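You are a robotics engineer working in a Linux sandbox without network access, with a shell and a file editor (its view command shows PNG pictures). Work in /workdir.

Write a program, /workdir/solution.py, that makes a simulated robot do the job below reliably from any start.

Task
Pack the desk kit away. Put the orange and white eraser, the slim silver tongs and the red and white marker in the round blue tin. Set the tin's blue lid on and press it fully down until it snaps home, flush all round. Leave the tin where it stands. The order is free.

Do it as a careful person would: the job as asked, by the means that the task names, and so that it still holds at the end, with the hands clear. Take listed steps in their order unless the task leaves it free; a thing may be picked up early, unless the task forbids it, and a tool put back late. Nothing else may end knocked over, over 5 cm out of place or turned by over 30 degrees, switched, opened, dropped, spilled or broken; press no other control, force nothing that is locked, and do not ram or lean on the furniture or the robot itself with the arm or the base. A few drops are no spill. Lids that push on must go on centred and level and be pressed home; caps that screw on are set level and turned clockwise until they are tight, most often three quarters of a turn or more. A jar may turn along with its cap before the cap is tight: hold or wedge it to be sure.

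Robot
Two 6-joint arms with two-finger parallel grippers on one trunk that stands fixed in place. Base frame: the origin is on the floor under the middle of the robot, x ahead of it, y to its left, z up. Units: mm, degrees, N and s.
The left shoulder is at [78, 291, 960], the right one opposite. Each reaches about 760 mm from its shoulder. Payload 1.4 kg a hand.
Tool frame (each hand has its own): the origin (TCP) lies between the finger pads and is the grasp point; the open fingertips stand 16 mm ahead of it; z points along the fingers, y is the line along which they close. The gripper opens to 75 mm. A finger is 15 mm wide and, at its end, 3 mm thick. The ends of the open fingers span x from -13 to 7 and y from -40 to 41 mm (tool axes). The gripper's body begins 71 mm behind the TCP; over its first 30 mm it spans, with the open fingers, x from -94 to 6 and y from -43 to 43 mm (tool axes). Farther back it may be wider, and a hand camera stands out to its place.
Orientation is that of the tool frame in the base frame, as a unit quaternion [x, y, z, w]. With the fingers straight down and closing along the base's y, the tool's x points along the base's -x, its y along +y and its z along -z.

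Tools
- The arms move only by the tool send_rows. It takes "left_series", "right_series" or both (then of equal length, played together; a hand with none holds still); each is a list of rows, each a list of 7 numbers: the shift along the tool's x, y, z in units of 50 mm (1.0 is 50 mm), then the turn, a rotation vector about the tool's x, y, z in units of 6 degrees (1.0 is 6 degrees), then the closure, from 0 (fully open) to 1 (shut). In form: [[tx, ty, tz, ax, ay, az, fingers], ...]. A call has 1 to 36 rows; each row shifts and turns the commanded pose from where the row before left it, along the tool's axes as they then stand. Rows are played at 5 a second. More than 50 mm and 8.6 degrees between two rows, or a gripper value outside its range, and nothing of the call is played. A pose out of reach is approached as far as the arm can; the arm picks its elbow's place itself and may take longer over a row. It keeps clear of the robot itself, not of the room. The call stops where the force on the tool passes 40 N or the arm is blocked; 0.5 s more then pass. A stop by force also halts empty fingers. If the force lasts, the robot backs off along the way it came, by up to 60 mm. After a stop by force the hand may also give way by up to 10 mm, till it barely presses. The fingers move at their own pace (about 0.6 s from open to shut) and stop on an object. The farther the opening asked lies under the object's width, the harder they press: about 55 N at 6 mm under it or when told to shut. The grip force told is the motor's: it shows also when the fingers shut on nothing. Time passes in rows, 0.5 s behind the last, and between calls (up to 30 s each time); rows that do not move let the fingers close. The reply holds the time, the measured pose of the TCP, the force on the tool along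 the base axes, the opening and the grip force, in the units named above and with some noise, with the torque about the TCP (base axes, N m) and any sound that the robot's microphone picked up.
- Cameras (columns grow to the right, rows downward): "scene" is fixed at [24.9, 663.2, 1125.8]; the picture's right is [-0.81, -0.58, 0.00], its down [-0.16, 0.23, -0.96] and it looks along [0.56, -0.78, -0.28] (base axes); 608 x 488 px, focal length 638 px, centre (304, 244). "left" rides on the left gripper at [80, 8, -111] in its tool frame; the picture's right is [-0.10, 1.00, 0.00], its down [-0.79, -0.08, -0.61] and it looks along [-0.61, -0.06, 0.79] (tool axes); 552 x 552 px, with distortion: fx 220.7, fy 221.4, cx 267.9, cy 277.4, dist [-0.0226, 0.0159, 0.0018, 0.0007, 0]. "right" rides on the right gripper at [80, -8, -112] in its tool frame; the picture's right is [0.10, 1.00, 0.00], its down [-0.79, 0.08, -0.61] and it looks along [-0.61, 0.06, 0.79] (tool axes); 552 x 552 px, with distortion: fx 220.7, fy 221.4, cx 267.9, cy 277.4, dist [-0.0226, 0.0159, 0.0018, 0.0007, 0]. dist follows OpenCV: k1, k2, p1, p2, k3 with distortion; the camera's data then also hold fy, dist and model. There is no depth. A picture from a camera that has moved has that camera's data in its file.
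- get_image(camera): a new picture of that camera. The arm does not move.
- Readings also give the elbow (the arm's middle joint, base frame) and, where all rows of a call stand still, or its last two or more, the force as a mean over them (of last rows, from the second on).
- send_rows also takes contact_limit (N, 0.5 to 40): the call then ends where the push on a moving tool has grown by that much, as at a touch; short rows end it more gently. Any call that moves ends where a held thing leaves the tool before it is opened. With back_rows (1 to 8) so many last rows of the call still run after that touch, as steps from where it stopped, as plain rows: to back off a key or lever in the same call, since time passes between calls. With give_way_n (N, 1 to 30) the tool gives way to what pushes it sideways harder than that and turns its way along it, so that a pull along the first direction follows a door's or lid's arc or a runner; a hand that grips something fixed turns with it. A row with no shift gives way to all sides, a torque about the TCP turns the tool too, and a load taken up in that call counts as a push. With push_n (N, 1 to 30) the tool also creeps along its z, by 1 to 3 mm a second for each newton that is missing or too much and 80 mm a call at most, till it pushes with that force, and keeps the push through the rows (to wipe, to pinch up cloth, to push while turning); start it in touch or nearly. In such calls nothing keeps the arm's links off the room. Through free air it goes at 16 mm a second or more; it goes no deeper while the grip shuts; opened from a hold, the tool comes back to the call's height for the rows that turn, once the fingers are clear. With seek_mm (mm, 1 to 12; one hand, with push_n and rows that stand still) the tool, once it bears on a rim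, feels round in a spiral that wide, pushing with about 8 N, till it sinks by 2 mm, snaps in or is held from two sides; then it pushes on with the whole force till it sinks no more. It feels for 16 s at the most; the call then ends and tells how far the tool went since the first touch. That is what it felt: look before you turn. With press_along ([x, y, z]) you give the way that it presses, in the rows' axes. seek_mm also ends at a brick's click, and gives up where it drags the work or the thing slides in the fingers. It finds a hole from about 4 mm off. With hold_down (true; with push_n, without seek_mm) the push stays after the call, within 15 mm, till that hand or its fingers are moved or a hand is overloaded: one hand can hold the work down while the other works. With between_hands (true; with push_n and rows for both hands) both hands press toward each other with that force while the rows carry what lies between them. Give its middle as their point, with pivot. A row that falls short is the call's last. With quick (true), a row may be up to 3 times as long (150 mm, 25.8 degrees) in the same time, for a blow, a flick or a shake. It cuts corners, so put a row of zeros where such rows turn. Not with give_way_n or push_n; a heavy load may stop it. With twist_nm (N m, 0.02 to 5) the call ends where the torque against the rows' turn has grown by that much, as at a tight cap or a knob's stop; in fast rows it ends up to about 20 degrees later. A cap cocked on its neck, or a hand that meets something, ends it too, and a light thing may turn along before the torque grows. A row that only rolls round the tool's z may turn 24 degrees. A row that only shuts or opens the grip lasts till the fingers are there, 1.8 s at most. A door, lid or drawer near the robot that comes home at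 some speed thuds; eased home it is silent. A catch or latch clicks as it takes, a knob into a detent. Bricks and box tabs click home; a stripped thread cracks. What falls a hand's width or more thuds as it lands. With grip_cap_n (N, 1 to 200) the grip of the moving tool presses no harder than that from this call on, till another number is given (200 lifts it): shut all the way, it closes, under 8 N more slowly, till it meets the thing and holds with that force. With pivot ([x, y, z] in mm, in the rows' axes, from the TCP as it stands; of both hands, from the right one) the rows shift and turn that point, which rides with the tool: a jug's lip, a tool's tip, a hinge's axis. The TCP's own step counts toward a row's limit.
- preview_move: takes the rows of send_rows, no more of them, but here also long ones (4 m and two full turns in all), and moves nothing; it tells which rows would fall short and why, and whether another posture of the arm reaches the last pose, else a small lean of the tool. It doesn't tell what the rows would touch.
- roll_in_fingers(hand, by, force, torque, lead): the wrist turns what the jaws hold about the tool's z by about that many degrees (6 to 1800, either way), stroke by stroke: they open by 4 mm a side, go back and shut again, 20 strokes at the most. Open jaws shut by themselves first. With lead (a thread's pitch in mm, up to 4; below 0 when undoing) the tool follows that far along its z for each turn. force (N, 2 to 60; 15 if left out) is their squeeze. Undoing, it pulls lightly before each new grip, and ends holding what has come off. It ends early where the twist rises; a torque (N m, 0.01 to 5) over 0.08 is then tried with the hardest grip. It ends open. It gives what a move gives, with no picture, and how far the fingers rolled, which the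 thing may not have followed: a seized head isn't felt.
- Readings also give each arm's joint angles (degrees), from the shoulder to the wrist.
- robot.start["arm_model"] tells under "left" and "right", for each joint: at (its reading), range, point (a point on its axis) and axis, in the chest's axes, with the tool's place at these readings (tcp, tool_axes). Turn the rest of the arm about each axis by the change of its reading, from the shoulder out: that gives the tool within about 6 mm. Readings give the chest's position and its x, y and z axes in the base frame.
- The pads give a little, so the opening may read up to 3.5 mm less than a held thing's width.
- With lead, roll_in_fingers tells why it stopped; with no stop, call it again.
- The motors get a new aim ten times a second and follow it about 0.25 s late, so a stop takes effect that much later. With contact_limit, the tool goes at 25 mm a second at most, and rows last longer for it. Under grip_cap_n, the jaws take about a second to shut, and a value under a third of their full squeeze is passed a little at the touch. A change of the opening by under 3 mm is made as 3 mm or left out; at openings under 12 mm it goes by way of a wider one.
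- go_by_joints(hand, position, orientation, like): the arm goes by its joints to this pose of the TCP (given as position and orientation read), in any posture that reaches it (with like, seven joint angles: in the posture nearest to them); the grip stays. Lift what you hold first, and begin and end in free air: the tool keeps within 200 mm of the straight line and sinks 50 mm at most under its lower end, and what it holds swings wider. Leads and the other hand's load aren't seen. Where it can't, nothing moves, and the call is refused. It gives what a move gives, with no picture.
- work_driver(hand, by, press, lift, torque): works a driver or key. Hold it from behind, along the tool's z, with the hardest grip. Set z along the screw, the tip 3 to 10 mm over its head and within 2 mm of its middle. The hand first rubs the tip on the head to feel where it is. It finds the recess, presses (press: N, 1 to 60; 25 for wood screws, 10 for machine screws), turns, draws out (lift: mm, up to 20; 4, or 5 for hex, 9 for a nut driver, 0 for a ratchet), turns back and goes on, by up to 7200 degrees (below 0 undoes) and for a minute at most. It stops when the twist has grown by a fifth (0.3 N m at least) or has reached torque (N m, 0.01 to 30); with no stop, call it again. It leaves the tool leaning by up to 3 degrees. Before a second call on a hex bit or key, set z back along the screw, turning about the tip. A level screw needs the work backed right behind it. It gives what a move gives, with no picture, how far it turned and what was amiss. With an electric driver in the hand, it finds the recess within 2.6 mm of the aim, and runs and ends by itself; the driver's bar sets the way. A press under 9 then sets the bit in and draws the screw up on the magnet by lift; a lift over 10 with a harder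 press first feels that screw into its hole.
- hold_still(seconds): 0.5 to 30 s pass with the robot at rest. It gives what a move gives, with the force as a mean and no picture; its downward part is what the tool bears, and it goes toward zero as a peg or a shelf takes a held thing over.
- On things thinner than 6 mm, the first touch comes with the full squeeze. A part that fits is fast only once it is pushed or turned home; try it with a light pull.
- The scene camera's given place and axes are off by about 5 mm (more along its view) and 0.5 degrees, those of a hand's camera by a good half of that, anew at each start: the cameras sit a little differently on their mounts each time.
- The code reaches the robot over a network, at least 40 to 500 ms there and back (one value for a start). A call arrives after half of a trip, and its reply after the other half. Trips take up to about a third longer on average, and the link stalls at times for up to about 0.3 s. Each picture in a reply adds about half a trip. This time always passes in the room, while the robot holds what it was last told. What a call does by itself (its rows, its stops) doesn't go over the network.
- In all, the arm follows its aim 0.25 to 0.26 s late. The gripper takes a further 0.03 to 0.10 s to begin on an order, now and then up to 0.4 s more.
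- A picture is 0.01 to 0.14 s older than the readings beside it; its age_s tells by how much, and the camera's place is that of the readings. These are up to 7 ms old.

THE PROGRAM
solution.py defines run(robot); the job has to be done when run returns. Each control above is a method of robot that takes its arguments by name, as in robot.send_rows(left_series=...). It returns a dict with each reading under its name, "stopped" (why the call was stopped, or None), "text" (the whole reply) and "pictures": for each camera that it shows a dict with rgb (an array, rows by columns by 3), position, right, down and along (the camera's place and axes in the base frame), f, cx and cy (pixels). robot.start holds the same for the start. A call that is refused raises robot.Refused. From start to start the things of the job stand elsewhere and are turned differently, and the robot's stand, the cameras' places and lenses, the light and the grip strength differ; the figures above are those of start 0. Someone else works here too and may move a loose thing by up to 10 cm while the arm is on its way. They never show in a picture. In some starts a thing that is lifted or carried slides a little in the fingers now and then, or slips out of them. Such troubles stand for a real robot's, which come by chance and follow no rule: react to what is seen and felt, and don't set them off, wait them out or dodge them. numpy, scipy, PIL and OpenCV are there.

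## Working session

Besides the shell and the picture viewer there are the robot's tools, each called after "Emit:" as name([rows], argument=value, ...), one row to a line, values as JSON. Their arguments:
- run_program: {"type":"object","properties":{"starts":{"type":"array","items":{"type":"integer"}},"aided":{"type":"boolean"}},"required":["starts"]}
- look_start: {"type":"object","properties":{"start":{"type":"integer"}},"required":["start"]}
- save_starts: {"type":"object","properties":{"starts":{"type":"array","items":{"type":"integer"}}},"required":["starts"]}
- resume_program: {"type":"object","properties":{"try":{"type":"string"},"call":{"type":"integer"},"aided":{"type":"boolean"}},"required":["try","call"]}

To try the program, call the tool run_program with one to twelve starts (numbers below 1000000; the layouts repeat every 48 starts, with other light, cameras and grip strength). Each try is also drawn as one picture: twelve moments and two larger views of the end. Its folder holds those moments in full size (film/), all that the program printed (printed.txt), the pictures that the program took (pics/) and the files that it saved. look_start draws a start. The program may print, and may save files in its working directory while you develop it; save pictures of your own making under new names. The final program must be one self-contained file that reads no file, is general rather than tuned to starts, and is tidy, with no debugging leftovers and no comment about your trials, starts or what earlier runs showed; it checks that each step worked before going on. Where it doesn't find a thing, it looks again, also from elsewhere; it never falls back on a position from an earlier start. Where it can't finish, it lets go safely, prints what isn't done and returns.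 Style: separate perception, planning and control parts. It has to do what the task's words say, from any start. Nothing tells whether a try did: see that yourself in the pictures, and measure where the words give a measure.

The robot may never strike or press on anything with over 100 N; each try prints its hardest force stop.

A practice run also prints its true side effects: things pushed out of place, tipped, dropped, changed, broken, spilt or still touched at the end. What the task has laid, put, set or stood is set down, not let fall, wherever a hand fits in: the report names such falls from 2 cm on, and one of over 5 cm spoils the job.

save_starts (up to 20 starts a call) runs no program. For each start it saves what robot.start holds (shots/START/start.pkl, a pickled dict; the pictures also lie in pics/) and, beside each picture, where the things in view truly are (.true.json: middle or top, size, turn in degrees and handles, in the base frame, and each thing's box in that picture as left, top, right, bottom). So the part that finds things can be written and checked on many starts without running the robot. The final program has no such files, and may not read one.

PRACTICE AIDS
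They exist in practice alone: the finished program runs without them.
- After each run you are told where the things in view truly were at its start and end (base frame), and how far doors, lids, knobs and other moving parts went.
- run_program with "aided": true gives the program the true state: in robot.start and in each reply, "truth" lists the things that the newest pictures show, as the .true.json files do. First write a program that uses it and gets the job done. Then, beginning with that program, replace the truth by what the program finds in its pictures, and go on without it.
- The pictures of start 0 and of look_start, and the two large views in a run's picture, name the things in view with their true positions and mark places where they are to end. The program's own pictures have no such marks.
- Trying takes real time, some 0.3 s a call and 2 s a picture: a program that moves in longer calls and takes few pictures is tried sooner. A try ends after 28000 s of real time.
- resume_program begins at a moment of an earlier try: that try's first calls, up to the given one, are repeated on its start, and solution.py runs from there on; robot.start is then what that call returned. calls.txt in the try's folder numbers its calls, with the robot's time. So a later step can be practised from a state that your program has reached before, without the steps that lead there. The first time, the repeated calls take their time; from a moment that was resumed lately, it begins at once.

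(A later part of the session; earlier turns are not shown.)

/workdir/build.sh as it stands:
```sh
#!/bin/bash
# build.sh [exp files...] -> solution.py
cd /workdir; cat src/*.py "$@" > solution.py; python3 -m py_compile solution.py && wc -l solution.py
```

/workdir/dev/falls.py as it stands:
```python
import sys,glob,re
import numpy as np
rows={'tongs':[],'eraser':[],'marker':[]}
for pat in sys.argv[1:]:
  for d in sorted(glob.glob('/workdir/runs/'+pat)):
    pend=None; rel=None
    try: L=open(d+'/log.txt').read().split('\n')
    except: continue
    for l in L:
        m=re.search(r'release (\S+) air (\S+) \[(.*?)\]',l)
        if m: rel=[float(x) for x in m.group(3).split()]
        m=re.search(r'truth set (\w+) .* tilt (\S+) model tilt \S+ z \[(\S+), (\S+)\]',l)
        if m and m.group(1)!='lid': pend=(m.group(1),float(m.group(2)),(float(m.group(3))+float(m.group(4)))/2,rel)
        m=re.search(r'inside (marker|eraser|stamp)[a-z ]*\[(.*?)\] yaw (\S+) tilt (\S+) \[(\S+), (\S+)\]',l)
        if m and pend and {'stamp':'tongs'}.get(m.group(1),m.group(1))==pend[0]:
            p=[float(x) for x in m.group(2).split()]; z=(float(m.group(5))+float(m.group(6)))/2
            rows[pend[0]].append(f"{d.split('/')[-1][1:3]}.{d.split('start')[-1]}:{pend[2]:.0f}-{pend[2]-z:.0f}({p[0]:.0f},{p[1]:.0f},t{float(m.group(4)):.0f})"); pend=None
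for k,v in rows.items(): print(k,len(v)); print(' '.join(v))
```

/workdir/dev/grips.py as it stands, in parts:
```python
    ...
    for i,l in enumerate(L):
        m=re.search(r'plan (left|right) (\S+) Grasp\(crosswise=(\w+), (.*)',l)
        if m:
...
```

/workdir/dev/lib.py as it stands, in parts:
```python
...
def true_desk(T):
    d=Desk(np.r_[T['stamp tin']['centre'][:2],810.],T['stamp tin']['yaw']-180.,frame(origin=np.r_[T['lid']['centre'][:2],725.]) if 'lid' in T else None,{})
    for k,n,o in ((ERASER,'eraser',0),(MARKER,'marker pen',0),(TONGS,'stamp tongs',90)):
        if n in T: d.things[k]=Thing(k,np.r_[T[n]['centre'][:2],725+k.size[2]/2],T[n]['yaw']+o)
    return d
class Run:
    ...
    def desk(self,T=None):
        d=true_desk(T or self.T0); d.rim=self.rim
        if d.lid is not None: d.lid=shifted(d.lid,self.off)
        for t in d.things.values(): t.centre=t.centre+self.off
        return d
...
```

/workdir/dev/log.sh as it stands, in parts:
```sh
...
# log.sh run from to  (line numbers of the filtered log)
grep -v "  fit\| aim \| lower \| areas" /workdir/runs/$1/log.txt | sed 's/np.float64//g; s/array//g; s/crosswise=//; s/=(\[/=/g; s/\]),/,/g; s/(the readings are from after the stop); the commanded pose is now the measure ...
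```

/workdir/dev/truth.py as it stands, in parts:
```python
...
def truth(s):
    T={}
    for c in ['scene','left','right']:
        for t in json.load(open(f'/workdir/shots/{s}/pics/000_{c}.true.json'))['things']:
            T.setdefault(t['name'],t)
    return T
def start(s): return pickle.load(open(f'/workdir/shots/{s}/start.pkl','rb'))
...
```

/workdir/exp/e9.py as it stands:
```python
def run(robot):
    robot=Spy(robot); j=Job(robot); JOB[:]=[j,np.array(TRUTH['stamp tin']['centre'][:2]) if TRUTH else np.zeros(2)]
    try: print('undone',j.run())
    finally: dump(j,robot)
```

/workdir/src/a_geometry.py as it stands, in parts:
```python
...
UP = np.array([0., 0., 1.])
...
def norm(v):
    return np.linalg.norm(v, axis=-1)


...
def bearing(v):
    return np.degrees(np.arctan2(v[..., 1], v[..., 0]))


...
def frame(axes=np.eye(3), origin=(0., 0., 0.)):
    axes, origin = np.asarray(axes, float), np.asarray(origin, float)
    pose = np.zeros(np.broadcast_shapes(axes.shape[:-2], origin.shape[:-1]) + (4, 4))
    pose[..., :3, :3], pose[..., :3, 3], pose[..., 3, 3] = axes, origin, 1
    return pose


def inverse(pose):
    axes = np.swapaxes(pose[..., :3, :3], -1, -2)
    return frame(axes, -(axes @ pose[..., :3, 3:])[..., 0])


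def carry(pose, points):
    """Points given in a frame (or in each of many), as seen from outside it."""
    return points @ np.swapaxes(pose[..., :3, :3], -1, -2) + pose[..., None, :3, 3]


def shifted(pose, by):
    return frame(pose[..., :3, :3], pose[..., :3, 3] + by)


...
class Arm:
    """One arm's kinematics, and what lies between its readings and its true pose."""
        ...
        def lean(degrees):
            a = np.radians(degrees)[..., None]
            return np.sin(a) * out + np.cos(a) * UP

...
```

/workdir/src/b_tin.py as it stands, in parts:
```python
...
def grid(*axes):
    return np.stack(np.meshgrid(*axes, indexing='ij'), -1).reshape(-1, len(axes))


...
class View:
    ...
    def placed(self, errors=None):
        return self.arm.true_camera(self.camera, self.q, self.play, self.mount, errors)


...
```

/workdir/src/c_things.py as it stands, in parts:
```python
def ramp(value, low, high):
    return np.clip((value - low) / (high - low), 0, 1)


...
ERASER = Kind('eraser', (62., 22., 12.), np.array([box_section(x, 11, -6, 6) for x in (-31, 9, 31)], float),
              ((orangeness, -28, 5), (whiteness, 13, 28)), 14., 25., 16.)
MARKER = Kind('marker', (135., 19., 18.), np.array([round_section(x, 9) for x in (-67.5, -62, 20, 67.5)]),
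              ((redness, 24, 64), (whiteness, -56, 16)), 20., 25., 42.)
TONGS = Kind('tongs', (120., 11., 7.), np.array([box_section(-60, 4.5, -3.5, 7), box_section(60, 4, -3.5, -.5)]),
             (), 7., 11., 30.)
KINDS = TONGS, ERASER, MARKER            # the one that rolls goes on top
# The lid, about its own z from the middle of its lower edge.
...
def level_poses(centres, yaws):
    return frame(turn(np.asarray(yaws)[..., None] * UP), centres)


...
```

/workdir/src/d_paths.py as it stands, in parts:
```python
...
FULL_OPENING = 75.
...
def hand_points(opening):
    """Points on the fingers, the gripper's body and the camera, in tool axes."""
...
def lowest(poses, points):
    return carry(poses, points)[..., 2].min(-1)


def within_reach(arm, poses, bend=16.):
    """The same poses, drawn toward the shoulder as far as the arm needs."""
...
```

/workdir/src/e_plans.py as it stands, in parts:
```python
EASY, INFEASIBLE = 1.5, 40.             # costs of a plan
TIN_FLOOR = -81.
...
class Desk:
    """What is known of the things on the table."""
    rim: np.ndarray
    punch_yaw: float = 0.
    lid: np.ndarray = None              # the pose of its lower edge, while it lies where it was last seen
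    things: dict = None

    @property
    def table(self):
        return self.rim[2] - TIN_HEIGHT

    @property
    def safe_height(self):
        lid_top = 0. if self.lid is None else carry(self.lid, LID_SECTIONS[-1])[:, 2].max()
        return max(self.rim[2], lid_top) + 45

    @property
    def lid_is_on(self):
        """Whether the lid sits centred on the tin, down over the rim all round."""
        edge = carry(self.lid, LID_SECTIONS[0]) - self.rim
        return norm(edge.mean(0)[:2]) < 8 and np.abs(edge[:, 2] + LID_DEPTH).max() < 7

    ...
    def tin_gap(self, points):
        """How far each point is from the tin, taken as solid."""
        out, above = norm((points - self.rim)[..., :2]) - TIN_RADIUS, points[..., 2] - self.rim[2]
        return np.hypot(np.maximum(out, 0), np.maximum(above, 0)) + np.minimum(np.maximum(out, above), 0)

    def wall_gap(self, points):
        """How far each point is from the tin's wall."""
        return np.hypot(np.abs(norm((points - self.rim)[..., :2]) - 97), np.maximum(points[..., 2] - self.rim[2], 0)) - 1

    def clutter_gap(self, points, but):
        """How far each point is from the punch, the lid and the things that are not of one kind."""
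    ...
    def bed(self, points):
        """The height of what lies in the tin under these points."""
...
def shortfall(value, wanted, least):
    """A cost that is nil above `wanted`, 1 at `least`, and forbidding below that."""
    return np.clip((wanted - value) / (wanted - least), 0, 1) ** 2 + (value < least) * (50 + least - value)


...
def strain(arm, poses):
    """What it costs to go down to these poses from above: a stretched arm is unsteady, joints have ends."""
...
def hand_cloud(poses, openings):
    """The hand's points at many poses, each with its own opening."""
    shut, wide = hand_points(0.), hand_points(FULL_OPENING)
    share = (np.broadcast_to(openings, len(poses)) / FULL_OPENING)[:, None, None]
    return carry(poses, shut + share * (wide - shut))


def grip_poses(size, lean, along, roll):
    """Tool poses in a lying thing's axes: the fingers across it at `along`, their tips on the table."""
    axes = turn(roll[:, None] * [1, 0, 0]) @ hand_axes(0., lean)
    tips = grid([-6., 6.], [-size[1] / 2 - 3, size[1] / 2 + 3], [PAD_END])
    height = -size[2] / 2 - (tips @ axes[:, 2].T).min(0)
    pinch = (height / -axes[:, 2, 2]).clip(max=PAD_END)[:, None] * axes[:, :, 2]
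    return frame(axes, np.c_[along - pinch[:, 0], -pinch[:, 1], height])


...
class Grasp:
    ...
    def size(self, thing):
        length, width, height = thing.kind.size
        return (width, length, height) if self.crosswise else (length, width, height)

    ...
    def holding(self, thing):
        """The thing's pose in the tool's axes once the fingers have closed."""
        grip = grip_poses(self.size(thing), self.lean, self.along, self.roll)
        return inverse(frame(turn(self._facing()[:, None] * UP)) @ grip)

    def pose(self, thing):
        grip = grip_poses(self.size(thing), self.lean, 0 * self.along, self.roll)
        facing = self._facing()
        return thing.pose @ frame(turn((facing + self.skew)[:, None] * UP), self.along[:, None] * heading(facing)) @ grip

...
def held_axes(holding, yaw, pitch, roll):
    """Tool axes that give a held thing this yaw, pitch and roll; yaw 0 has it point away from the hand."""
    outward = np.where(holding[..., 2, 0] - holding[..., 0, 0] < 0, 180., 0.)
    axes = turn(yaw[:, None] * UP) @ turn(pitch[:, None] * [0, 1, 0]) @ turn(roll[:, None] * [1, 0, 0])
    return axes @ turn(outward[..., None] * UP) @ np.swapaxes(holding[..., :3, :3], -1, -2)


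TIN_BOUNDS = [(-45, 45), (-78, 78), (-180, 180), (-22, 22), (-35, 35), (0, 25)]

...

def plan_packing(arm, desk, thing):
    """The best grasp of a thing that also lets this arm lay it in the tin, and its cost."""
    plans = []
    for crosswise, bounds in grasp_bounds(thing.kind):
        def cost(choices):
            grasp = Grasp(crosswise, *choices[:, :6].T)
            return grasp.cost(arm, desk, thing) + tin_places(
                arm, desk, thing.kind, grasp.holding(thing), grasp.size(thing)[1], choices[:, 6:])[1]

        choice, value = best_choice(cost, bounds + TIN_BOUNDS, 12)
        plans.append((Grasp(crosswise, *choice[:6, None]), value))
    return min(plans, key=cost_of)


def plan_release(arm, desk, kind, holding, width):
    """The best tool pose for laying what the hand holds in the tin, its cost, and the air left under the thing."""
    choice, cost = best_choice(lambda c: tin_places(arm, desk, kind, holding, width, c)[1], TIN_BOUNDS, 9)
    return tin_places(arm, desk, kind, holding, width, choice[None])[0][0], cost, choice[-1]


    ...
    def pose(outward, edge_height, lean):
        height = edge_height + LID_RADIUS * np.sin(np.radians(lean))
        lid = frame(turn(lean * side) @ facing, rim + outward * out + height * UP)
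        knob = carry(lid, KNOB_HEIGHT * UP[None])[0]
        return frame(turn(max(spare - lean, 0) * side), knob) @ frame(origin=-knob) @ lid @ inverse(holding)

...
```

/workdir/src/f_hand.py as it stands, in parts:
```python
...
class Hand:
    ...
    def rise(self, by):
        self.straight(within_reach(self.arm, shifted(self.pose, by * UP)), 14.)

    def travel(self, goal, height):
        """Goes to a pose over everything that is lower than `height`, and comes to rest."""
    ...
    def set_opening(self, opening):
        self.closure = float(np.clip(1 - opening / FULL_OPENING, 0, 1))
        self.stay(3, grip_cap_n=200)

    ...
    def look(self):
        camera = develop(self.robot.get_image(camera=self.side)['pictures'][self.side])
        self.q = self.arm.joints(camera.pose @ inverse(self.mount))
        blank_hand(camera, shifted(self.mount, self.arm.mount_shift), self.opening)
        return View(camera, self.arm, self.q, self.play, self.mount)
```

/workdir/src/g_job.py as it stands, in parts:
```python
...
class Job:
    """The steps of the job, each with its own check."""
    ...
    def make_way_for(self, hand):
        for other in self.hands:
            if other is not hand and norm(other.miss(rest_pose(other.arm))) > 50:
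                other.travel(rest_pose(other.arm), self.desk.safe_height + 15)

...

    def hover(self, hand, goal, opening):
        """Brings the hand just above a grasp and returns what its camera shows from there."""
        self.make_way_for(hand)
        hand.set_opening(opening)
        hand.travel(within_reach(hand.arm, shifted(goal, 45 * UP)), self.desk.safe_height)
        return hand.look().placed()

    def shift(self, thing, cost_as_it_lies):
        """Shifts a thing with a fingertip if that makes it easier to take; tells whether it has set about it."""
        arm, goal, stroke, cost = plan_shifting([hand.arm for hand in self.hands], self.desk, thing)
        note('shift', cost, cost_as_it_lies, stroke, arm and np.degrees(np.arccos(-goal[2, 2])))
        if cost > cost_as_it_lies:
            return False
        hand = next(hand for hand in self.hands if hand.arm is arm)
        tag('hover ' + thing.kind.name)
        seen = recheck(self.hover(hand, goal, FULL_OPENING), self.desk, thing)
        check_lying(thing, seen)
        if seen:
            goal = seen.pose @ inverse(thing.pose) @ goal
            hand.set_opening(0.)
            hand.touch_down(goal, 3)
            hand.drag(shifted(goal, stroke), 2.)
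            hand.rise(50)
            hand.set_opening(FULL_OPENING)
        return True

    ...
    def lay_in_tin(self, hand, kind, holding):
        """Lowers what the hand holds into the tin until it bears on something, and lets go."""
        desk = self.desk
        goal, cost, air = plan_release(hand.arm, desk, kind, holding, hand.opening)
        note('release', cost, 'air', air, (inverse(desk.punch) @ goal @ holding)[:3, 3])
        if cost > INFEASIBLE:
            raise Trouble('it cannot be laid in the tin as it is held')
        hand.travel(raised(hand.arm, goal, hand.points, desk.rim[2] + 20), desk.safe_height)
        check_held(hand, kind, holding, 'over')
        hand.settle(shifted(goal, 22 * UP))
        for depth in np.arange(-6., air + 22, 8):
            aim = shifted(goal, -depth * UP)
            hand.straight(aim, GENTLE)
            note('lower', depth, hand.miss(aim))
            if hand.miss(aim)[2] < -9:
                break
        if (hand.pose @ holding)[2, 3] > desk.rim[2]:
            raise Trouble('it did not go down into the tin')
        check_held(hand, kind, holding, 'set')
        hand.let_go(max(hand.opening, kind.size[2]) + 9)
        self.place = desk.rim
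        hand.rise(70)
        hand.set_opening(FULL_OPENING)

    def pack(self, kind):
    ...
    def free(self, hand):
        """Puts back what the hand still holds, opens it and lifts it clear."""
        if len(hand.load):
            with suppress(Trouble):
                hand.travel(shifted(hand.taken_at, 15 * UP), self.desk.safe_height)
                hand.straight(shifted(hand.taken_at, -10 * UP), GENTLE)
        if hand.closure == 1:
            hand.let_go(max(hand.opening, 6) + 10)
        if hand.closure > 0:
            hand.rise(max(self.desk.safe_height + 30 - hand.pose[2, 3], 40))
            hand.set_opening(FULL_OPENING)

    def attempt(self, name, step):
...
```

```bash
cd /workdir
python3 - <<'EOF'
import re
p='src/g_job.py'; s=open(p).read()
s=s.replace('''    def hover(self, hand, goal, opening):
        """Brings the hand just above a grasp and returns what its camera shows from there."""
        self.make_way_for(hand)
        hand.set_opening(opening)
        hand.travel(within_reach(hand.arm, shifted(goal, 45 * UP)), self.desk.safe_height)
        return hand.look().placed()
''','''    def hover(self, hand, goal, opening):
        """Brings the hand just above a goal and returns what its camera shows from there."""
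        self.make_way_for(hand)
        hand.set_opening(opening)
        hand.travel(hover_pose(hand.arm, self.desk, goal, opening), self.desk.safe_height)
        return hand.look().placed()

    def lift_clear(self, hand):
        hand.rise(max(self.desk.safe_height - lowest(hand.pose, hand.points), 40))
        hand.set_opening(FULL_OPENING)
''')
s=s.replace('''            hand.rise(50)
            hand.set_opening(FULL_OPENING)
        return True''','''            self.lift_clear(hand)
        return True''')
s=s.replace('''        hand.rise(70)
        hand.set_opening(FULL_OPENING)
''','''        self.lift_clear(hand)
''')
s=s.replace('''            hand.rise(max(self.desk.safe_height + 30 - hand.pose[2, 3], 40))
            hand.set_opening(FULL_OPENING)
''','''            self.lift_clear(hand)
''')
open(p,'w').write(s)
p='src/e_plans.py'; s=open(p).read()
s=s.replace('''def grip_poses(size, lean, along, roll):''','''def hover_pose(arm, desk, goal, opening):
    """The lowest pose over a goal from which to look at it, with the fingers so far open and clear of the tin."""
    poses = within_reach(arm, shifted(goal, np.arange(45., 130., 8.)[:, None] * UP))
    return poses[np.argmax(desk.tin_gap(carry(poses, hand_points(opening))).min(1) > 8)]


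def grip_poses(size, lean, along, roll):''')
open(p,'w').write(s)
EOF
cat > exp/e18.py <<'EOF'

# dev: flat things are laid on the lever's slope
def tin_places(arm, desk, kind, holding, width, choices):
    x, y, yaw, pitch, roll, air = choices.T
    axes = held_axes(holding, yaw + desk.punch_yaw, pitch, roll)
    centres = carry(desk.punch, np.c_[x, y, 0 * x])
    lying = frame(axes @ holding[..., :3, :3], centres)
    body = carry(lying, kind.points)
    lying[:, 2, 3] += (desk.bed(body) - body[..., 2]).max(1) + air
    poses, body = lying @ inverse(holding), carry(lying, kind.points)
    fall = lying[:, 2, 3] - kind.size[2] / 2 - desk.bed(centres)
    uphill = kind.size[0] / 2 * np.sin(np.radians(yaw))
    want={ERASER:-14.,TONGS:8.,MARKER:-37.}[kind]
    cost = (strain(arm, poses) + (fall/8)**2 + air / 10 + ((y-want)/4)**2 + 2*shortfall(x+35,30,10)
            + 2 * shortfall(96 - norm((body - desk.rim)[..., :2]).max(1), 12, 3)
            + (uphill / 28) ** 2)
    worth = cost < INFEASIBLE
    cloud = hand_cloud(poses[worth], width + 8.)
    cost[~worth] += 60
    cost[worth] += (3 * shortfall(desk.wall_gap(cloud).min(1), 12, 3)
                    + shortfall(desk.clutter_gap(cloud, kind).min(1), 3, -2))
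    return poses, cost
def _stop(self): return
Job.close=_stop
EOF
./build.sh exp/log.py exp/e9.py exp/e18.py
```

```text
2076 solution.py
```

Emit:
run_program(starts=[288,290,297,301,329], aided=true)

```text
start 288: the program ran to its end; ended at 290 s after 181 calls; force stops 0; side effects: none; picture: runs/034_start288/film.png
truly, at the start (base frame, mm): eraser middle [448.0, -50.0, 731.0], turned 104.0 degrees; stamp tin middle [605.0, -50.0, 767.0], turned 180.0 degrees; stamp tongs middle [445.0, 165.0, 726.0], turned 86.0 degrees; marker pen middle [590.0, 200.0, 734.0], turned -67.0 degrees; lid middle [555.0, -290.0, 742.0], turned 180.0 degrees; stamp tongs leg middle [455.0, 164.0, 731.0], turned to -0.0 degrees (shut 0.0, open 4.0); hole punch lever middle [625.0, -40.0, 787.0], turned to -0.0 degrees (shut 0.0, open 16.0); hole punch middle [625.0, -50.0, 748.0], turned 180.0 degrees
truly, at the end (base frame, mm): eraser middle [620.0, -125.0, 741.0], turned 12.0 degrees; stamp tin middle [605.0, -50.0, 767.0], turned 180.0 degrees; stamp tongs middle [607.0, -106.0, 734.0], turned 179.0 degrees; marker pen middle [609.0, -108.0, 750.0], turned 5.0 degrees; lid middle [555.0, -290.0, 742.0], turned 180.0 degrees
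truly, parts that move: stamp tongs leg turns from 0 (shut) to 4 (open) degrees: -0 at the start, -0 to 0.2 on the way, 0 at the end; hole punch lever turns from 0 (shut) to 16 (open) degrees: -0 at the start, -0 to 0.2 on the way, -0 at the end
undone []

start 290: the program ran to its end; ended at 306 s after 202 calls; force stops 0; side effects: none; picture: runs/034_start290/film.png
truly, at the start (base frame, mm): eraser middle [428.0, -22.0, 731.0], turned 123.0 degrees; stamp tin middle [570.0, 25.0, 767.0], turned 180.0 degrees; stamp tongs middle [474.0, 175.0, 726.0], turned 69.0 degrees; marker pen middle [652.0, 208.0, 734.0], turned 8.0 degrees; lid middle [520.0, -215.0, 742.0], turned 180.0 degrees; stamp tongs leg middle [484.0, 171.0, 731.0], turned to -0.0 degrees (shut 0.0, open 4.0); hole punch lever middle [590.0, 35.0, 787.0], turned to -0.0 degrees (shut 0.0, open 16.0); hole punch middle [590.0, 25.0, 748.0], turned 180.0 degrees
truly, at the end (base frame, mm): eraser middle [591.0, -54.0, 745.0], turned -167.0 degrees; stamp tin middle [570.0, 25.0, 767.0], turned 180.0 degrees; stamp tongs middle [562.0, -33.0, 730.0], turned 87.0 degrees; marker pen middle [569.0, -32.0, 750.0], turned 0.0 degrees; lid middle [520.0, -215.0, 742.0], turned 180.0 degrees
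truly, parts that move: stamp tongs leg turns from 0 (shut) to 4 (open) degrees: -0 at the start, -0 to 0.6 on the way, 0.6 at the end; hole punch lever turns from 0 (shut) to 16 (open) degrees: -0 at the start, -0 to -0 on the way, -0 at the end
undone []

start 297: the program ran to its end; ended at 308 s after 187 calls; force stops 0; side effects: none; picture: runs/034_start297/film.png
truly, at the start (base frame, mm): eraser middle [431.0, -77.0, 731.0], turned 92.0 degrees; stamp tin middle [570.0, -82.0, 767.0], turned 180.0 degrees; stamp tongs middle [615.0, 56.0, 726.0], turned -74.0 degrees; marker pen middle [522.0, 250.0, 734.0], turned -143.0 degrees; lid middle [520.0, -322.0, 742.0], turned 180.0 degrees; hole punch lever middle [590.0, -72.0, 787.0], turned to -0.0 degrees (shut 0.0, open 16.0); hole punch middle [590.0, -82.0, 748.0], turned 180.0 degrees
truly, at the end (base frame, mm): eraser middle [571.0, -155.0, 735.0], turned -179.0 degrees; stamp tin middle [570.0, -82.0, 767.0], turned 180.0 degrees; stamp tongs middle [577.0, -136.0, 734.0], turned -178.0 degrees; marker pen middle [571.0, -122.0, 776.0], turned 176.0 degrees; lid middle [520.0, -322.0, 742.0], turned 180.0 degrees
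truly, parts that move: hole punch lever turns from 0 (shut) to 16 (open) degrees: -0 at the start, -0 to -0 on the way, -0 at the end; stamp tongs leg turns from 0 (shut) to 4 (open) degrees: -0 at the start, -0 to 2.1 on the way, -0 at the end
undone []

start 301: the program ran to its end; ended at 297 s after 169 calls; force stops 0; side effects: none; picture: runs/034_start301/film.png
truly, at the start (base frame, mm): eraser middle [434.0, 45.0, 731.0], turned -104.0 degrees; stamp tin middle [570.0, 68.0, 767.0], turned 180.0 degrees; stamp tongs middle [439.0, 170.0, 726.0], turned -14.0 degrees; marker pen middle [606.0, 227.0, 734.0], turned 16.0 degrees; lid middle [520.0, -172.0, 742.0], turned 180.0 degrees; stamp tongs leg middle [437.0, 160.0, 731.0], turned to -0.0 degrees (shut 0.0, open 4.0); hole punch lever middle [590.0, 78.0, 787.0], turned to -0.0 degrees (shut 0.0, open 16.0); hole punch middle [590.0, 68.0, 748.0], turned 180.0 degrees
truly, at the end (base frame, mm): eraser middle [576.0, -8.0, 741.0], turned -173.0 degrees; stamp tin middle [570.0, 68.0, 767.0], turned 180.0 degrees; marker pen middle [569.0, 13.0, 752.0], turned 1.0 degrees; lid middle [520.0, -172.0, 742.0], turned 180.0 degrees
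truly, parts that move: stamp tongs leg turns from 0 (shut) to 4 (open) degrees: -0 at the start, -0 to 1.3 on the way, -0 at the end; hole punch lever turns from 0 (shut) to 16 (open) degrees: -0 at the start, -0 to -0 on the way, -0 at the end
undone []

start 329: the program ran to its end; ended at 424 s after 225 calls; force stops 0; side effects: none; picture: runs/034_start329/film.png
truly, at the start (base frame, mm): eraser middle [497.0, -103.0, 731.0], turned 76.0 degrees; stamp tin middle [704.0, 0.0, 767.0], turned 180.0 degrees; stamp tongs middle [549.0, 103.0, 726.0], turned -17.0 degrees; marker pen middle [629.0, 254.0, 734.0], turned 24.0 degrees; lid middle [654.0, -240.0, 742.0], turned 180.0 degrees; stamp tongs leg middle [546.0, 93.0, 731.0], turned to -0.0 degrees (shut 0.0, open 4.0)
truly, at the end (base frame, mm): eraser middle [698.0, -75.0, 735.0], turned -7.0 degrees; stamp tin middle [704.0, 0.0, 767.0], turned 180.0 degrees; marker pen middle [706.0, -57.0, 750.0], turned 3.0 degrees; lid middle [654.0, -240.0, 742.0], turned 180.0 degrees
truly, parts that move: stamp tongs leg turns from 0 (shut) to 4 (open) degrees: -0 at the start, -0 to 0.4 on the way, 0.1 at the end; hole punch lever turns from 0 (shut) to 16 (open) degrees: -0 at the start, -0 to -0 on the way, -0 at the end
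tongs: it does not show in the tin
undone []
```

```bash
cd /workdir && python3 dev/falls.py '034_*'; for s in 288 297 ; do echo == $s; grep -v "  fit\| aim \| areas" runs/034_start$s/log.txt | grep "release\|lower\|truth set\|inside\|plan \|truth held\|shift\|down\|hover" | sed 's/np.float64//g; s/array//g; s/crosswise=//; s/=(\[/=/g; s/\]),/,/g; s/true-model(out,left,up) //' | cut -c1-150 | grep -v "lid"; done
```

```text
tongs 5
34.288:794-61(3,-66,t90) 34.290:792-62(-10,-58,t0) 34.297:793-60(8,-61,t90) 34.301:792-59(1,-67,t90) 34.329:799-68(-6,-64,t0)
eraser 5
34.288:787-46(17,-71,t21) 34.290:790-45(19,-80,t92) 34.297:791-56(1,-73,t180) 34.301:788-45(8,-70,t179) 34.329:798-56(-7,-77,t123)
marker 5
34.288:776-26(6,-58,t94) 34.290:776-26(-2,-57,t87) 34.297:778-3(1,-40,t18) 34.301:776-24(-1,-55,t146) 34.329:787-37(2,-57,t102)
== 288
[104 #76] plan left 1.06 Grasp(False, lean=41.2, along=-29.4, roll=0.7, skew=0.8, side=0.9, margin=13.3]))
[113 #80]    truth hover: true-prior [-0.4  4.1] true-seen [4.6 2. ]
[119 #83] down [-0.3  0.1  2. ]
[124 #88]    truth held tongs [-4.7 -3.1  1.3] tilt 2 model tilt 1.87 z [775.0, 779.0]
[124 #88] release 0.27 air 0.0 [ -7.7   7.9 -11.3]
[132 #92] lower -6.0 [ 1.1 -1.1  1.2]
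[133 #93] lower 2.0 [-0.4  0.6 -2.5]
[134 #94] lower 10.0 [-3.2  2.9 -8.4]
[137 #95] lower 18.0 [ -5.9   6.4 -14.9]
[137 #96]    truth set tongs [ 0.   0.2 -0.2] tilt 10 model tilt 10.01 z [789.0, 800.0]
[152 #106]    inside stamp tongs [  2.7 -66.  -76. ] yaw -177.0 tilt 90 [727.0, 740.0] (seen)
[152 #106] plan right 0.53 Grasp(False, lean=28.3, along=2.7, roll=-2.9, skew=-3.1, side=-1., margin=9.1]))
[169 #112]    truth hover: true-prior [ 1.1 -1.4] true-seen None
[177 #118] plan right 0.51 Grasp(False, lean=27.2, along=0.5, roll=-4., skew=-3.2, side=-0.3, margin=9.6]))
[188 #122]    truth hover: true-prior [-0.7 -0.2] true-seen None
[191 #124] down [1.8 0.1 1.8]
[197 #129]    truth held eraser [-0.5 -0.7  2.8] tilt 0 model tilt 2.77 z [772.0, 784.0]
[197 #129] release 0.16 air 0.0 [  5.5 -14.  -22.6]
[207 #134] lower -6.0 [ 0.   0.8 -1.2]
[208 #135] lower 2.0 [-1.5  1.2 -2.7]
[210 #136] lower 10.0 [-4.8  1.2 -8.9]
[212 #137] lower 18.0 [ -9.4   1.5 -16. ]
[212 #138]    truth set eraser [ 1.7 -1.2  2. ] tilt 32 model tilt 35.63 z [776.0, 798.0]
[234 #150]    inside eraser [ 16.9 -70.6 -69. ] yaw 5.0 tilt 21 [729.0, 754.0] (seen)
[234 #150]    inside stamp tongs [  3.5 -55.9 -76. ] yaw 174.0 tilt 90 [727.0, 740.0] (seen)
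[234 #150] plan left 1.65 Grasp(False, lean=37.9, along=-42.6, roll=-3.9, skew=-1.6, side=-0.7, margin=9.4]))
[234 #150] plan right 171.13 Grasp(False, lean=55., along=-31.8, roll=-19.9, skew=-25., side=0.2, margin=7.5]))
[244 #154]    truth hover: true-prior [ 0.4 -8.2] true-seen [ 0.6 -5.1]
[248 #156] down [-0.9  0.6 -1.1]
[254 #161]    truth held marker [-4.6 -3.8 -0.4] tilt 3 model tilt 0.58 z [769.0, 788.0]
[254 #161] release 0.56 air 0.0 [  1.1 -37.1 -30.3]
[263 #165] lower -6.0 [ 0.8  0.2 -0.3]
[265 #166] lower 2.0 [-1.   1.5 -4.1]
[266 #167] lower 10.0 [-3.1  3.7 -8.7]
[268 #168] lower 18.0 [ -6.7   5.4 -11.8]
[268 #169]    truth set marker [-0.6 -0.5  0.7] tilt 17 model tilt 20.73 z [765.0, 788.0]
[284 #179]    inside marker pen [  5.5 -57.9 -60. ] yaw 5.0 tilt 94 [725.0, 776.0] (seen)
[284 #179]    inside eraser [ 17.  -74.6 -69. ] yaw 12.0 tilt 16 [729.0, 752.0] (seen)
[284 #179]    inside stamp tongs [  3.5 -55.9 -76. ] yaw 179.0 tilt 90 [727.0, 740.0] (seen)
== 297
[107 #76] plan left 3.5 Grasp(False, lean=40.3, along=46.4, roll=-4.5, skew=-6.4, side=-0., margin=8.3]))
[107 #76] plan right 74.08 Grasp(False, lean=53.5, along=-51., roll=-7., skew=-11., side=-0.9, margin=4.]))
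[107 #76] shift 1.1 2.86 [-14.7  55.1   0. ] 36.86
[122 #80]    truth hover: true-prior [0.1 1.8] true-seen [-2.1  1. ]
[129 #83] down [ 2.3 -1.9  2.3]
[146 #93] plan left 1.06 Grasp(False, lean=41.6, along=13.1, roll=-0.6, skew=-0.7, side=-0.4, margin=12.2]))
[155 #97]    truth hover: true-prior [-2.3 -0.5] true-seen [-2.1 -0.7]
[159 #99] down [ 0.7 -1.4  2.1]
[164 #104]    truth held tongs [-4.2 -2.9 -1.6] tilt 1 model tilt 0.55 z [767.0, 771.0]
[164 #104] release 0.67 air 0.0 [-6.3  8.  -8.8]
[172 #108] lower -6.0 [0.5 0.5 0.1]
[174 #109] lower 2.0 [-0.   0.3 -0.9]
[175 #110] lower 10.0 [-1.6  2.3 -4.8]
[176 #111] lower 18.0 [-3.8  5.4 -9.9]
[176 #112]    truth set tongs [-1.9 -2.2  2.4] tilt 2 model tilt 10.01 z [791.0, 795.0]
[191 #122]    inside stamp tongs [  8. -61. -76.] yaw -174.0 tilt 90 [727.0, 740.0] (seen)
[191 #122] plan right 0.99 Grasp(True, lean=27.3, along=0.9, roll=-0.9, skew=-4.5, side=0.9, margin=10.1]))
[209 #128]    truth hover: true-prior [-1.1  0. ] true-seen [-0.4 -1. ]
[214 #132] down [0.3 0.3 0.8]
[220 #137]    truth held eraser [ 1.  -1.1  0.4] tilt 0 model tilt 0.35 z [775.0, 787.0]
[220 #137] release 0.24 air 0.0 [  4.2 -14.3 -21.8]
[230 #141] lower -6.0 [ 0.4  0.5 -1.7]
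[231 #142] lower 2.0 [-0.9  0.3 -7.3]
[232 #143] lower 10.0 [ -1.9  -0.8 -13.3]
[232 #144]    truth set eraser [ 2.   1.1 -0.8] tilt 26 model tilt 24.3 z [779.0, 803.0]
[254 #156]    inside eraser [  1. -73. -75.] yaw -179.0 tilt 180 [729.0, 741.0] (seen)
[254 #156]    inside stamp tongs [  7. -54. -76.] yaw -178.0 tilt 90 [727.0, 740.0] (seen)
[254 #156] plan left 1.05 Grasp(False, lean=37.1, along=23.1, roll=-3.9, skew=-1.9, side=0.1, margin=13.8]))
[262 #160]    truth hover: true-prior [ 5.2 -2.1] true-seen [ 4.4 -1.2]
[266 #162] down [-0.7 -0.6  0.9]
[272 #167]    truth held marker [-5.4 -3.3  0.2] tilt 2 model tilt 1.09 z [771.0, 791.0]
[272 #167] release 0.53 air 0.0 [ -2.9 -37.4 -29. ]
[282 #171] lower -6.0 [ 2.1 -0.3  2.9]
[283 #172] lower 2.0 [ 1.8 -0.7 -1.5]
[284 #173] lower 10.0 [-2.4  2.8 -7.6]
[286 #174] lower 18.0 [ -4.1   4.4 -11.1]
[286 #175]    truth set marker [-2.   0.3  4. ] tilt 18 model tilt 22.07 z [761.0, 796.0]
[302 #185]    inside marker pen [  1. -40. -34.] yaw 176.0 tilt 18 [764.0, 787.0] (seen)
[302 #185]    inside eraser [  1. -73. -75.] yaw -179.0 tilt 180 [729.0, 741.0] (seen)
[302 #185]    inside stamp tongs [  7. -54. -76.] yaw -178.0 tilt 90 [727.0, 740.0] (seen)
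```

```bash
cd /workdir && python3 - <<'EOF'
p='src/e_plans.py'; s=open(p).read()
old=s[s.index("TIN_BOUNDS = "):s.index("def plan_packing")]
new='''TIN_BOUNDS = [(-62, 45), (-78, 78), (-180, 180), (-30, 50), (-45, 45), (0, 25)]


def supports(desk, kind, lying):
    """The height at which a thing let go at these poses would be borne on both sides of its middle."""
    side, across, along = grid([-1., 1.], [-6., 0., 6.], np.linspace(8, kind.size[0] / 2, 5)).T
    under = desk.bed(carry(level_poses(lying[:, :3, 3], bearing(lying[:, :3, 0])), np.c_[side * along, across, 0 * along]))
    return under.reshape(-1, 2, 3, 5).max(3).min((1, 2))


def tin_places(arm, desk, kind, holding, width, choices):
    """Tool poses that lay a held thing in the tin, with their costs.

    A slim thing can be set on the punch's head. Any other is taken down beside it as deep as the hand fits.
    """
    x, y, yaw, pitch, roll, air = choices.T
    axes = held_axes(holding, yaw + desk.punch_yaw, pitch, roll)
    lying = frame(axes @ holding[..., :3, :3], carry(desk.punch, np.c_[x, y, 0 * x]))
    body = carry(lying, kind.points)
    lying[:, 2, 3] += (desk.bed(body) - body[..., 2]).max(1) + air
    poses, body = lying @ inverse(holding), carry(lying, kind.points)
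    underside = lying[:, 2, 3] - kind.size[2] / 2
    above_floor = underside - desk.rim[2] - TIN_FLOOR
    cost = (strain(arm, poses) + 3 * ramp(above_floor, 45, 57) + air / 10 + .5 * (roll / 30) ** 2
            + 2 * shortfall(desk.rim[2] - desk.bed(body).max(1), 40, 24)
            + 2 * shortfall(96 - norm((body - desk.rim)[..., :2]).max(1), 12, 3))
    if kind.slim:
        uphill = kind.size[0] / 2 * np.sin(np.radians(yaw))
        cost += 3 * shortfall(supports(desk, kind, lying) - underside, -3, -44) + (uphill / 28) ** 2 + (pitch / 18) ** 2
    else:
        cost += (above_floor / 18) ** 2
    worth = cost < INFEASIBLE
    cloud = hand_cloud(poses[worth], width + 8.)
    cost[~worth] += 60
    cost[worth] += (3 * shortfall(desk.wall_gap(cloud).min(1), 12, 3)
                    + shortfall(desk.clutter_gap(cloud, kind).min(1), 3, -2))
    return poses, cost


'''
s=s.replace(old,new); open(p,'w').write(s)
p='src/c_things.py'; s=open(p).read()
s=s.replace('''    @property
    def points(self):
        length, width''','''    @property
    def slim(self):
        return self.size[1] < 20

    @property
    def points(self):
        length, width''')
s=s.replace("KINDS = TONGS, ERASER, MARKER            # the one that rolls goes on top","KINDS = ERASER, TONGS, MARKER           # the one that rolls goes on top")
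open(p,'w').write(s)
EOF
cd dev && cat > t97.py <<'EOF'
from lib import *
from multiprocessing import Pool
def f(s):
    d=true_desk(truth(s)); out=f'{s:2d} {d.rim[0]:.0f},{d.rim[1]:.0f} '
    for k in KINDS:
        th=d.things[k]; res=[]
        for side in ('left','right')[:2 if k is ERASER else 1]:
            a=Arm(start(s),side); g,c=plan_packing(a,d,th); res.append((c,side,a,g))
        c,side,a,g=min(res,key=lambda r:r[0]); H=g.holding(th)[0]
        goal,rc,air=plan_release(a,d,k,H,g.size(th)[1]); P=inverse(d.punch)@goal@H
        cl=hand_cloud(goal[None],g.size(th)[1]+8)
        out+=f'| {k.name[0]} {side[0]} {c:4.1f}/{rc:.1f} xy {P[0,3]:3.0f},{P[1,3]:3.0f} f{P[2,3]+81-k.size[2]/2:2.0f} p{np.degrees(np.arcsin(abs(P[2,0]))):2.0f} '
        if k is ERASER: out+=f'r{np.degrees(np.arcsin(abs(P[2,1]))):2.0f} low{lowest(P,k.points)+81:.0f} wall{d.wall_gap(cl).min():.0f} al{g.along[0]:.0f} ln{g.lean[0]:.0f} {"X" if g.crosswise else ""}'
        del d.things[k]
    return out
if __name__=='__main__':
    with Pool(2) as p: print('\n'.join(p.map(f,[0,1,2,3,5,6,9,13,20,29,35,36,40,41,44,47])))
EOF
time python3 t97.py
```

```text
 0 605,-50 | e l  4.2/3.5 xy  -9,-62 f30 p30 r21 low12 wall11 al14 ln18 | t l  0.9/0.5 xy -16,-36 f45 p 9 | m l  1.1/0.3 xy  -2,-37 f41 p 4 
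 1 570,-87 | e r  3.9/2.2 xy   5,-67 f15 p22 r21 low0 wall9 al-11 ln41 | t l  1.1/0.5 xy -17,-36 f45 p 8 | m l  1.4/0.6 xy   2,-38 f45 p12 
 2 570,25 | e l  2.2/1.7 xy  -8,-62 f21 p17 r 1 low12 wall11 al2 ln-16 X| t l  0.5/0.3 xy   8,-37 f45 p 6 | m l  0.7/0.4 xy  -0,-36 f45 p 8 
 3 620,-90 | e r  3.9/3.2 xy  18,-64 f28 p21 r14 low15 wall10 al3 ln12 | t l  1.7/0.9 xy -17,-37 f45 p13 | m l  2.5/1.1 xy  -4,-37 f45 p 7 
 5 392,414 | e l  2.1/0.9 xy -23,-59 f13 p 3 r 1 low11 wall10 al-1 ln-8 X| t l  1.2/0.2 xy -14,-34 f44 p 8 | m l  0.6/0.1 xy   4,-38 f44 p 5 
 6 532,-62 | e r  2.8/2.0 xy  -0,-57 f20 p 6 r28 low12 wall10 al2 ln31 X| t l  1.1/0.1 xy  14,-37 f45 p 3 | m l  1.0/0.2 xy   5,-37 f45 p 5 
 9 570,-82 | e r  3.5/2.2 xy   2,-66 f16 p30 r 3 low1 wall8 al15 ln-1 | t l  3.3/0.4 xy -16,-35 f45 p 8 | m l  1.0/0.6 xy  -9,-37 f44 p10 
13 570,68 | e l  4.0/2.2 xy  10,-67 f16 p19 r16 low3 wall9 al-12 ln35 | t l  0.4/0.2 xy   8,-37 f45 p 5 | m l  0.8/0.3 xy   2,-37 f43 p 8 
20 656,50 | e l  6.5/4.5 xy  16,-62 f31 p 4 r40 low23 wall10 al-4 ln36 | t l  0.9/0.4 xy  -6,-37 f45 p 8 | m l  2.5/0.5 xy   2,-34 f44 p 5 
29 640,0 | e l  4.5/4.0 xy -26,-56 f32 p17 r17 low20 wall11 al15 ln31 | t l  2.1/0.3 xy -14,-37 f44 p 4 | m l  1.3/0.7 xy -10,-36 f45 p11 
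35 709,0 | e r  7.0/5.2 xy  -0,-57 f35 p30 r27 low16 wall10 al22 ln26 | t l  2.1/1.6 xy -20,-34 f45 p17 | m l  3.5/1.7 xy  -9,-37 f45 p18 
36 570,28 | e l  4.2/2.9 xy   1,-56 f24 p24 r 2 low12 wall8 al-0 ln30 X| t l  0.5/0.3 xy  -4,-36 f45 p 7 | m l  2.6/0.3 xy   0,-36 f42 p 6 
40 717,-50 | e r  6.5/4.0 xy  -2,-57 f33 p30 r11 low17 wall10 al22 ln23 | t l  5.4/4.4 xy -23,-33 f46 p22 | m l  6.5/4.7 xy -14,-33 f50 p22 
41 704,0 | e r  6.2/5.1 xy  -3,-54 f39 p30 r14 low22 wall10 al17 ln23 | t l  2.5/1.7 xy -21,-35 f45 p18 | m l  2.4/2.0 xy -14,-35 f45 p18 
44 570,15 | e l  3.0/2.5 xy -23,-59 f19 p12 r 1 low12 wall8 al3 ln-20 X| t l  0.5/0.2 xy  -9,-37 f45 p 3 | m l  0.9/0.2 xy  -1,-37 f45 p 6 
47 676,0 | e r  5.5/4.1 xy  11,-54 f34 p30 r13 low17 wall11 al22 ln28 | t l  1.5/0.9 xy -17,-37 f45 p12 | m l  5.1/0.8 xy  -6,-35 f44 p13 
real	2m9.428s
user	3m52.924s
sys	0m18.857s
```

```bash
cd /workdir && ./build.sh exp/log.py exp/e9.py
```

```text
2066 solution.py
```

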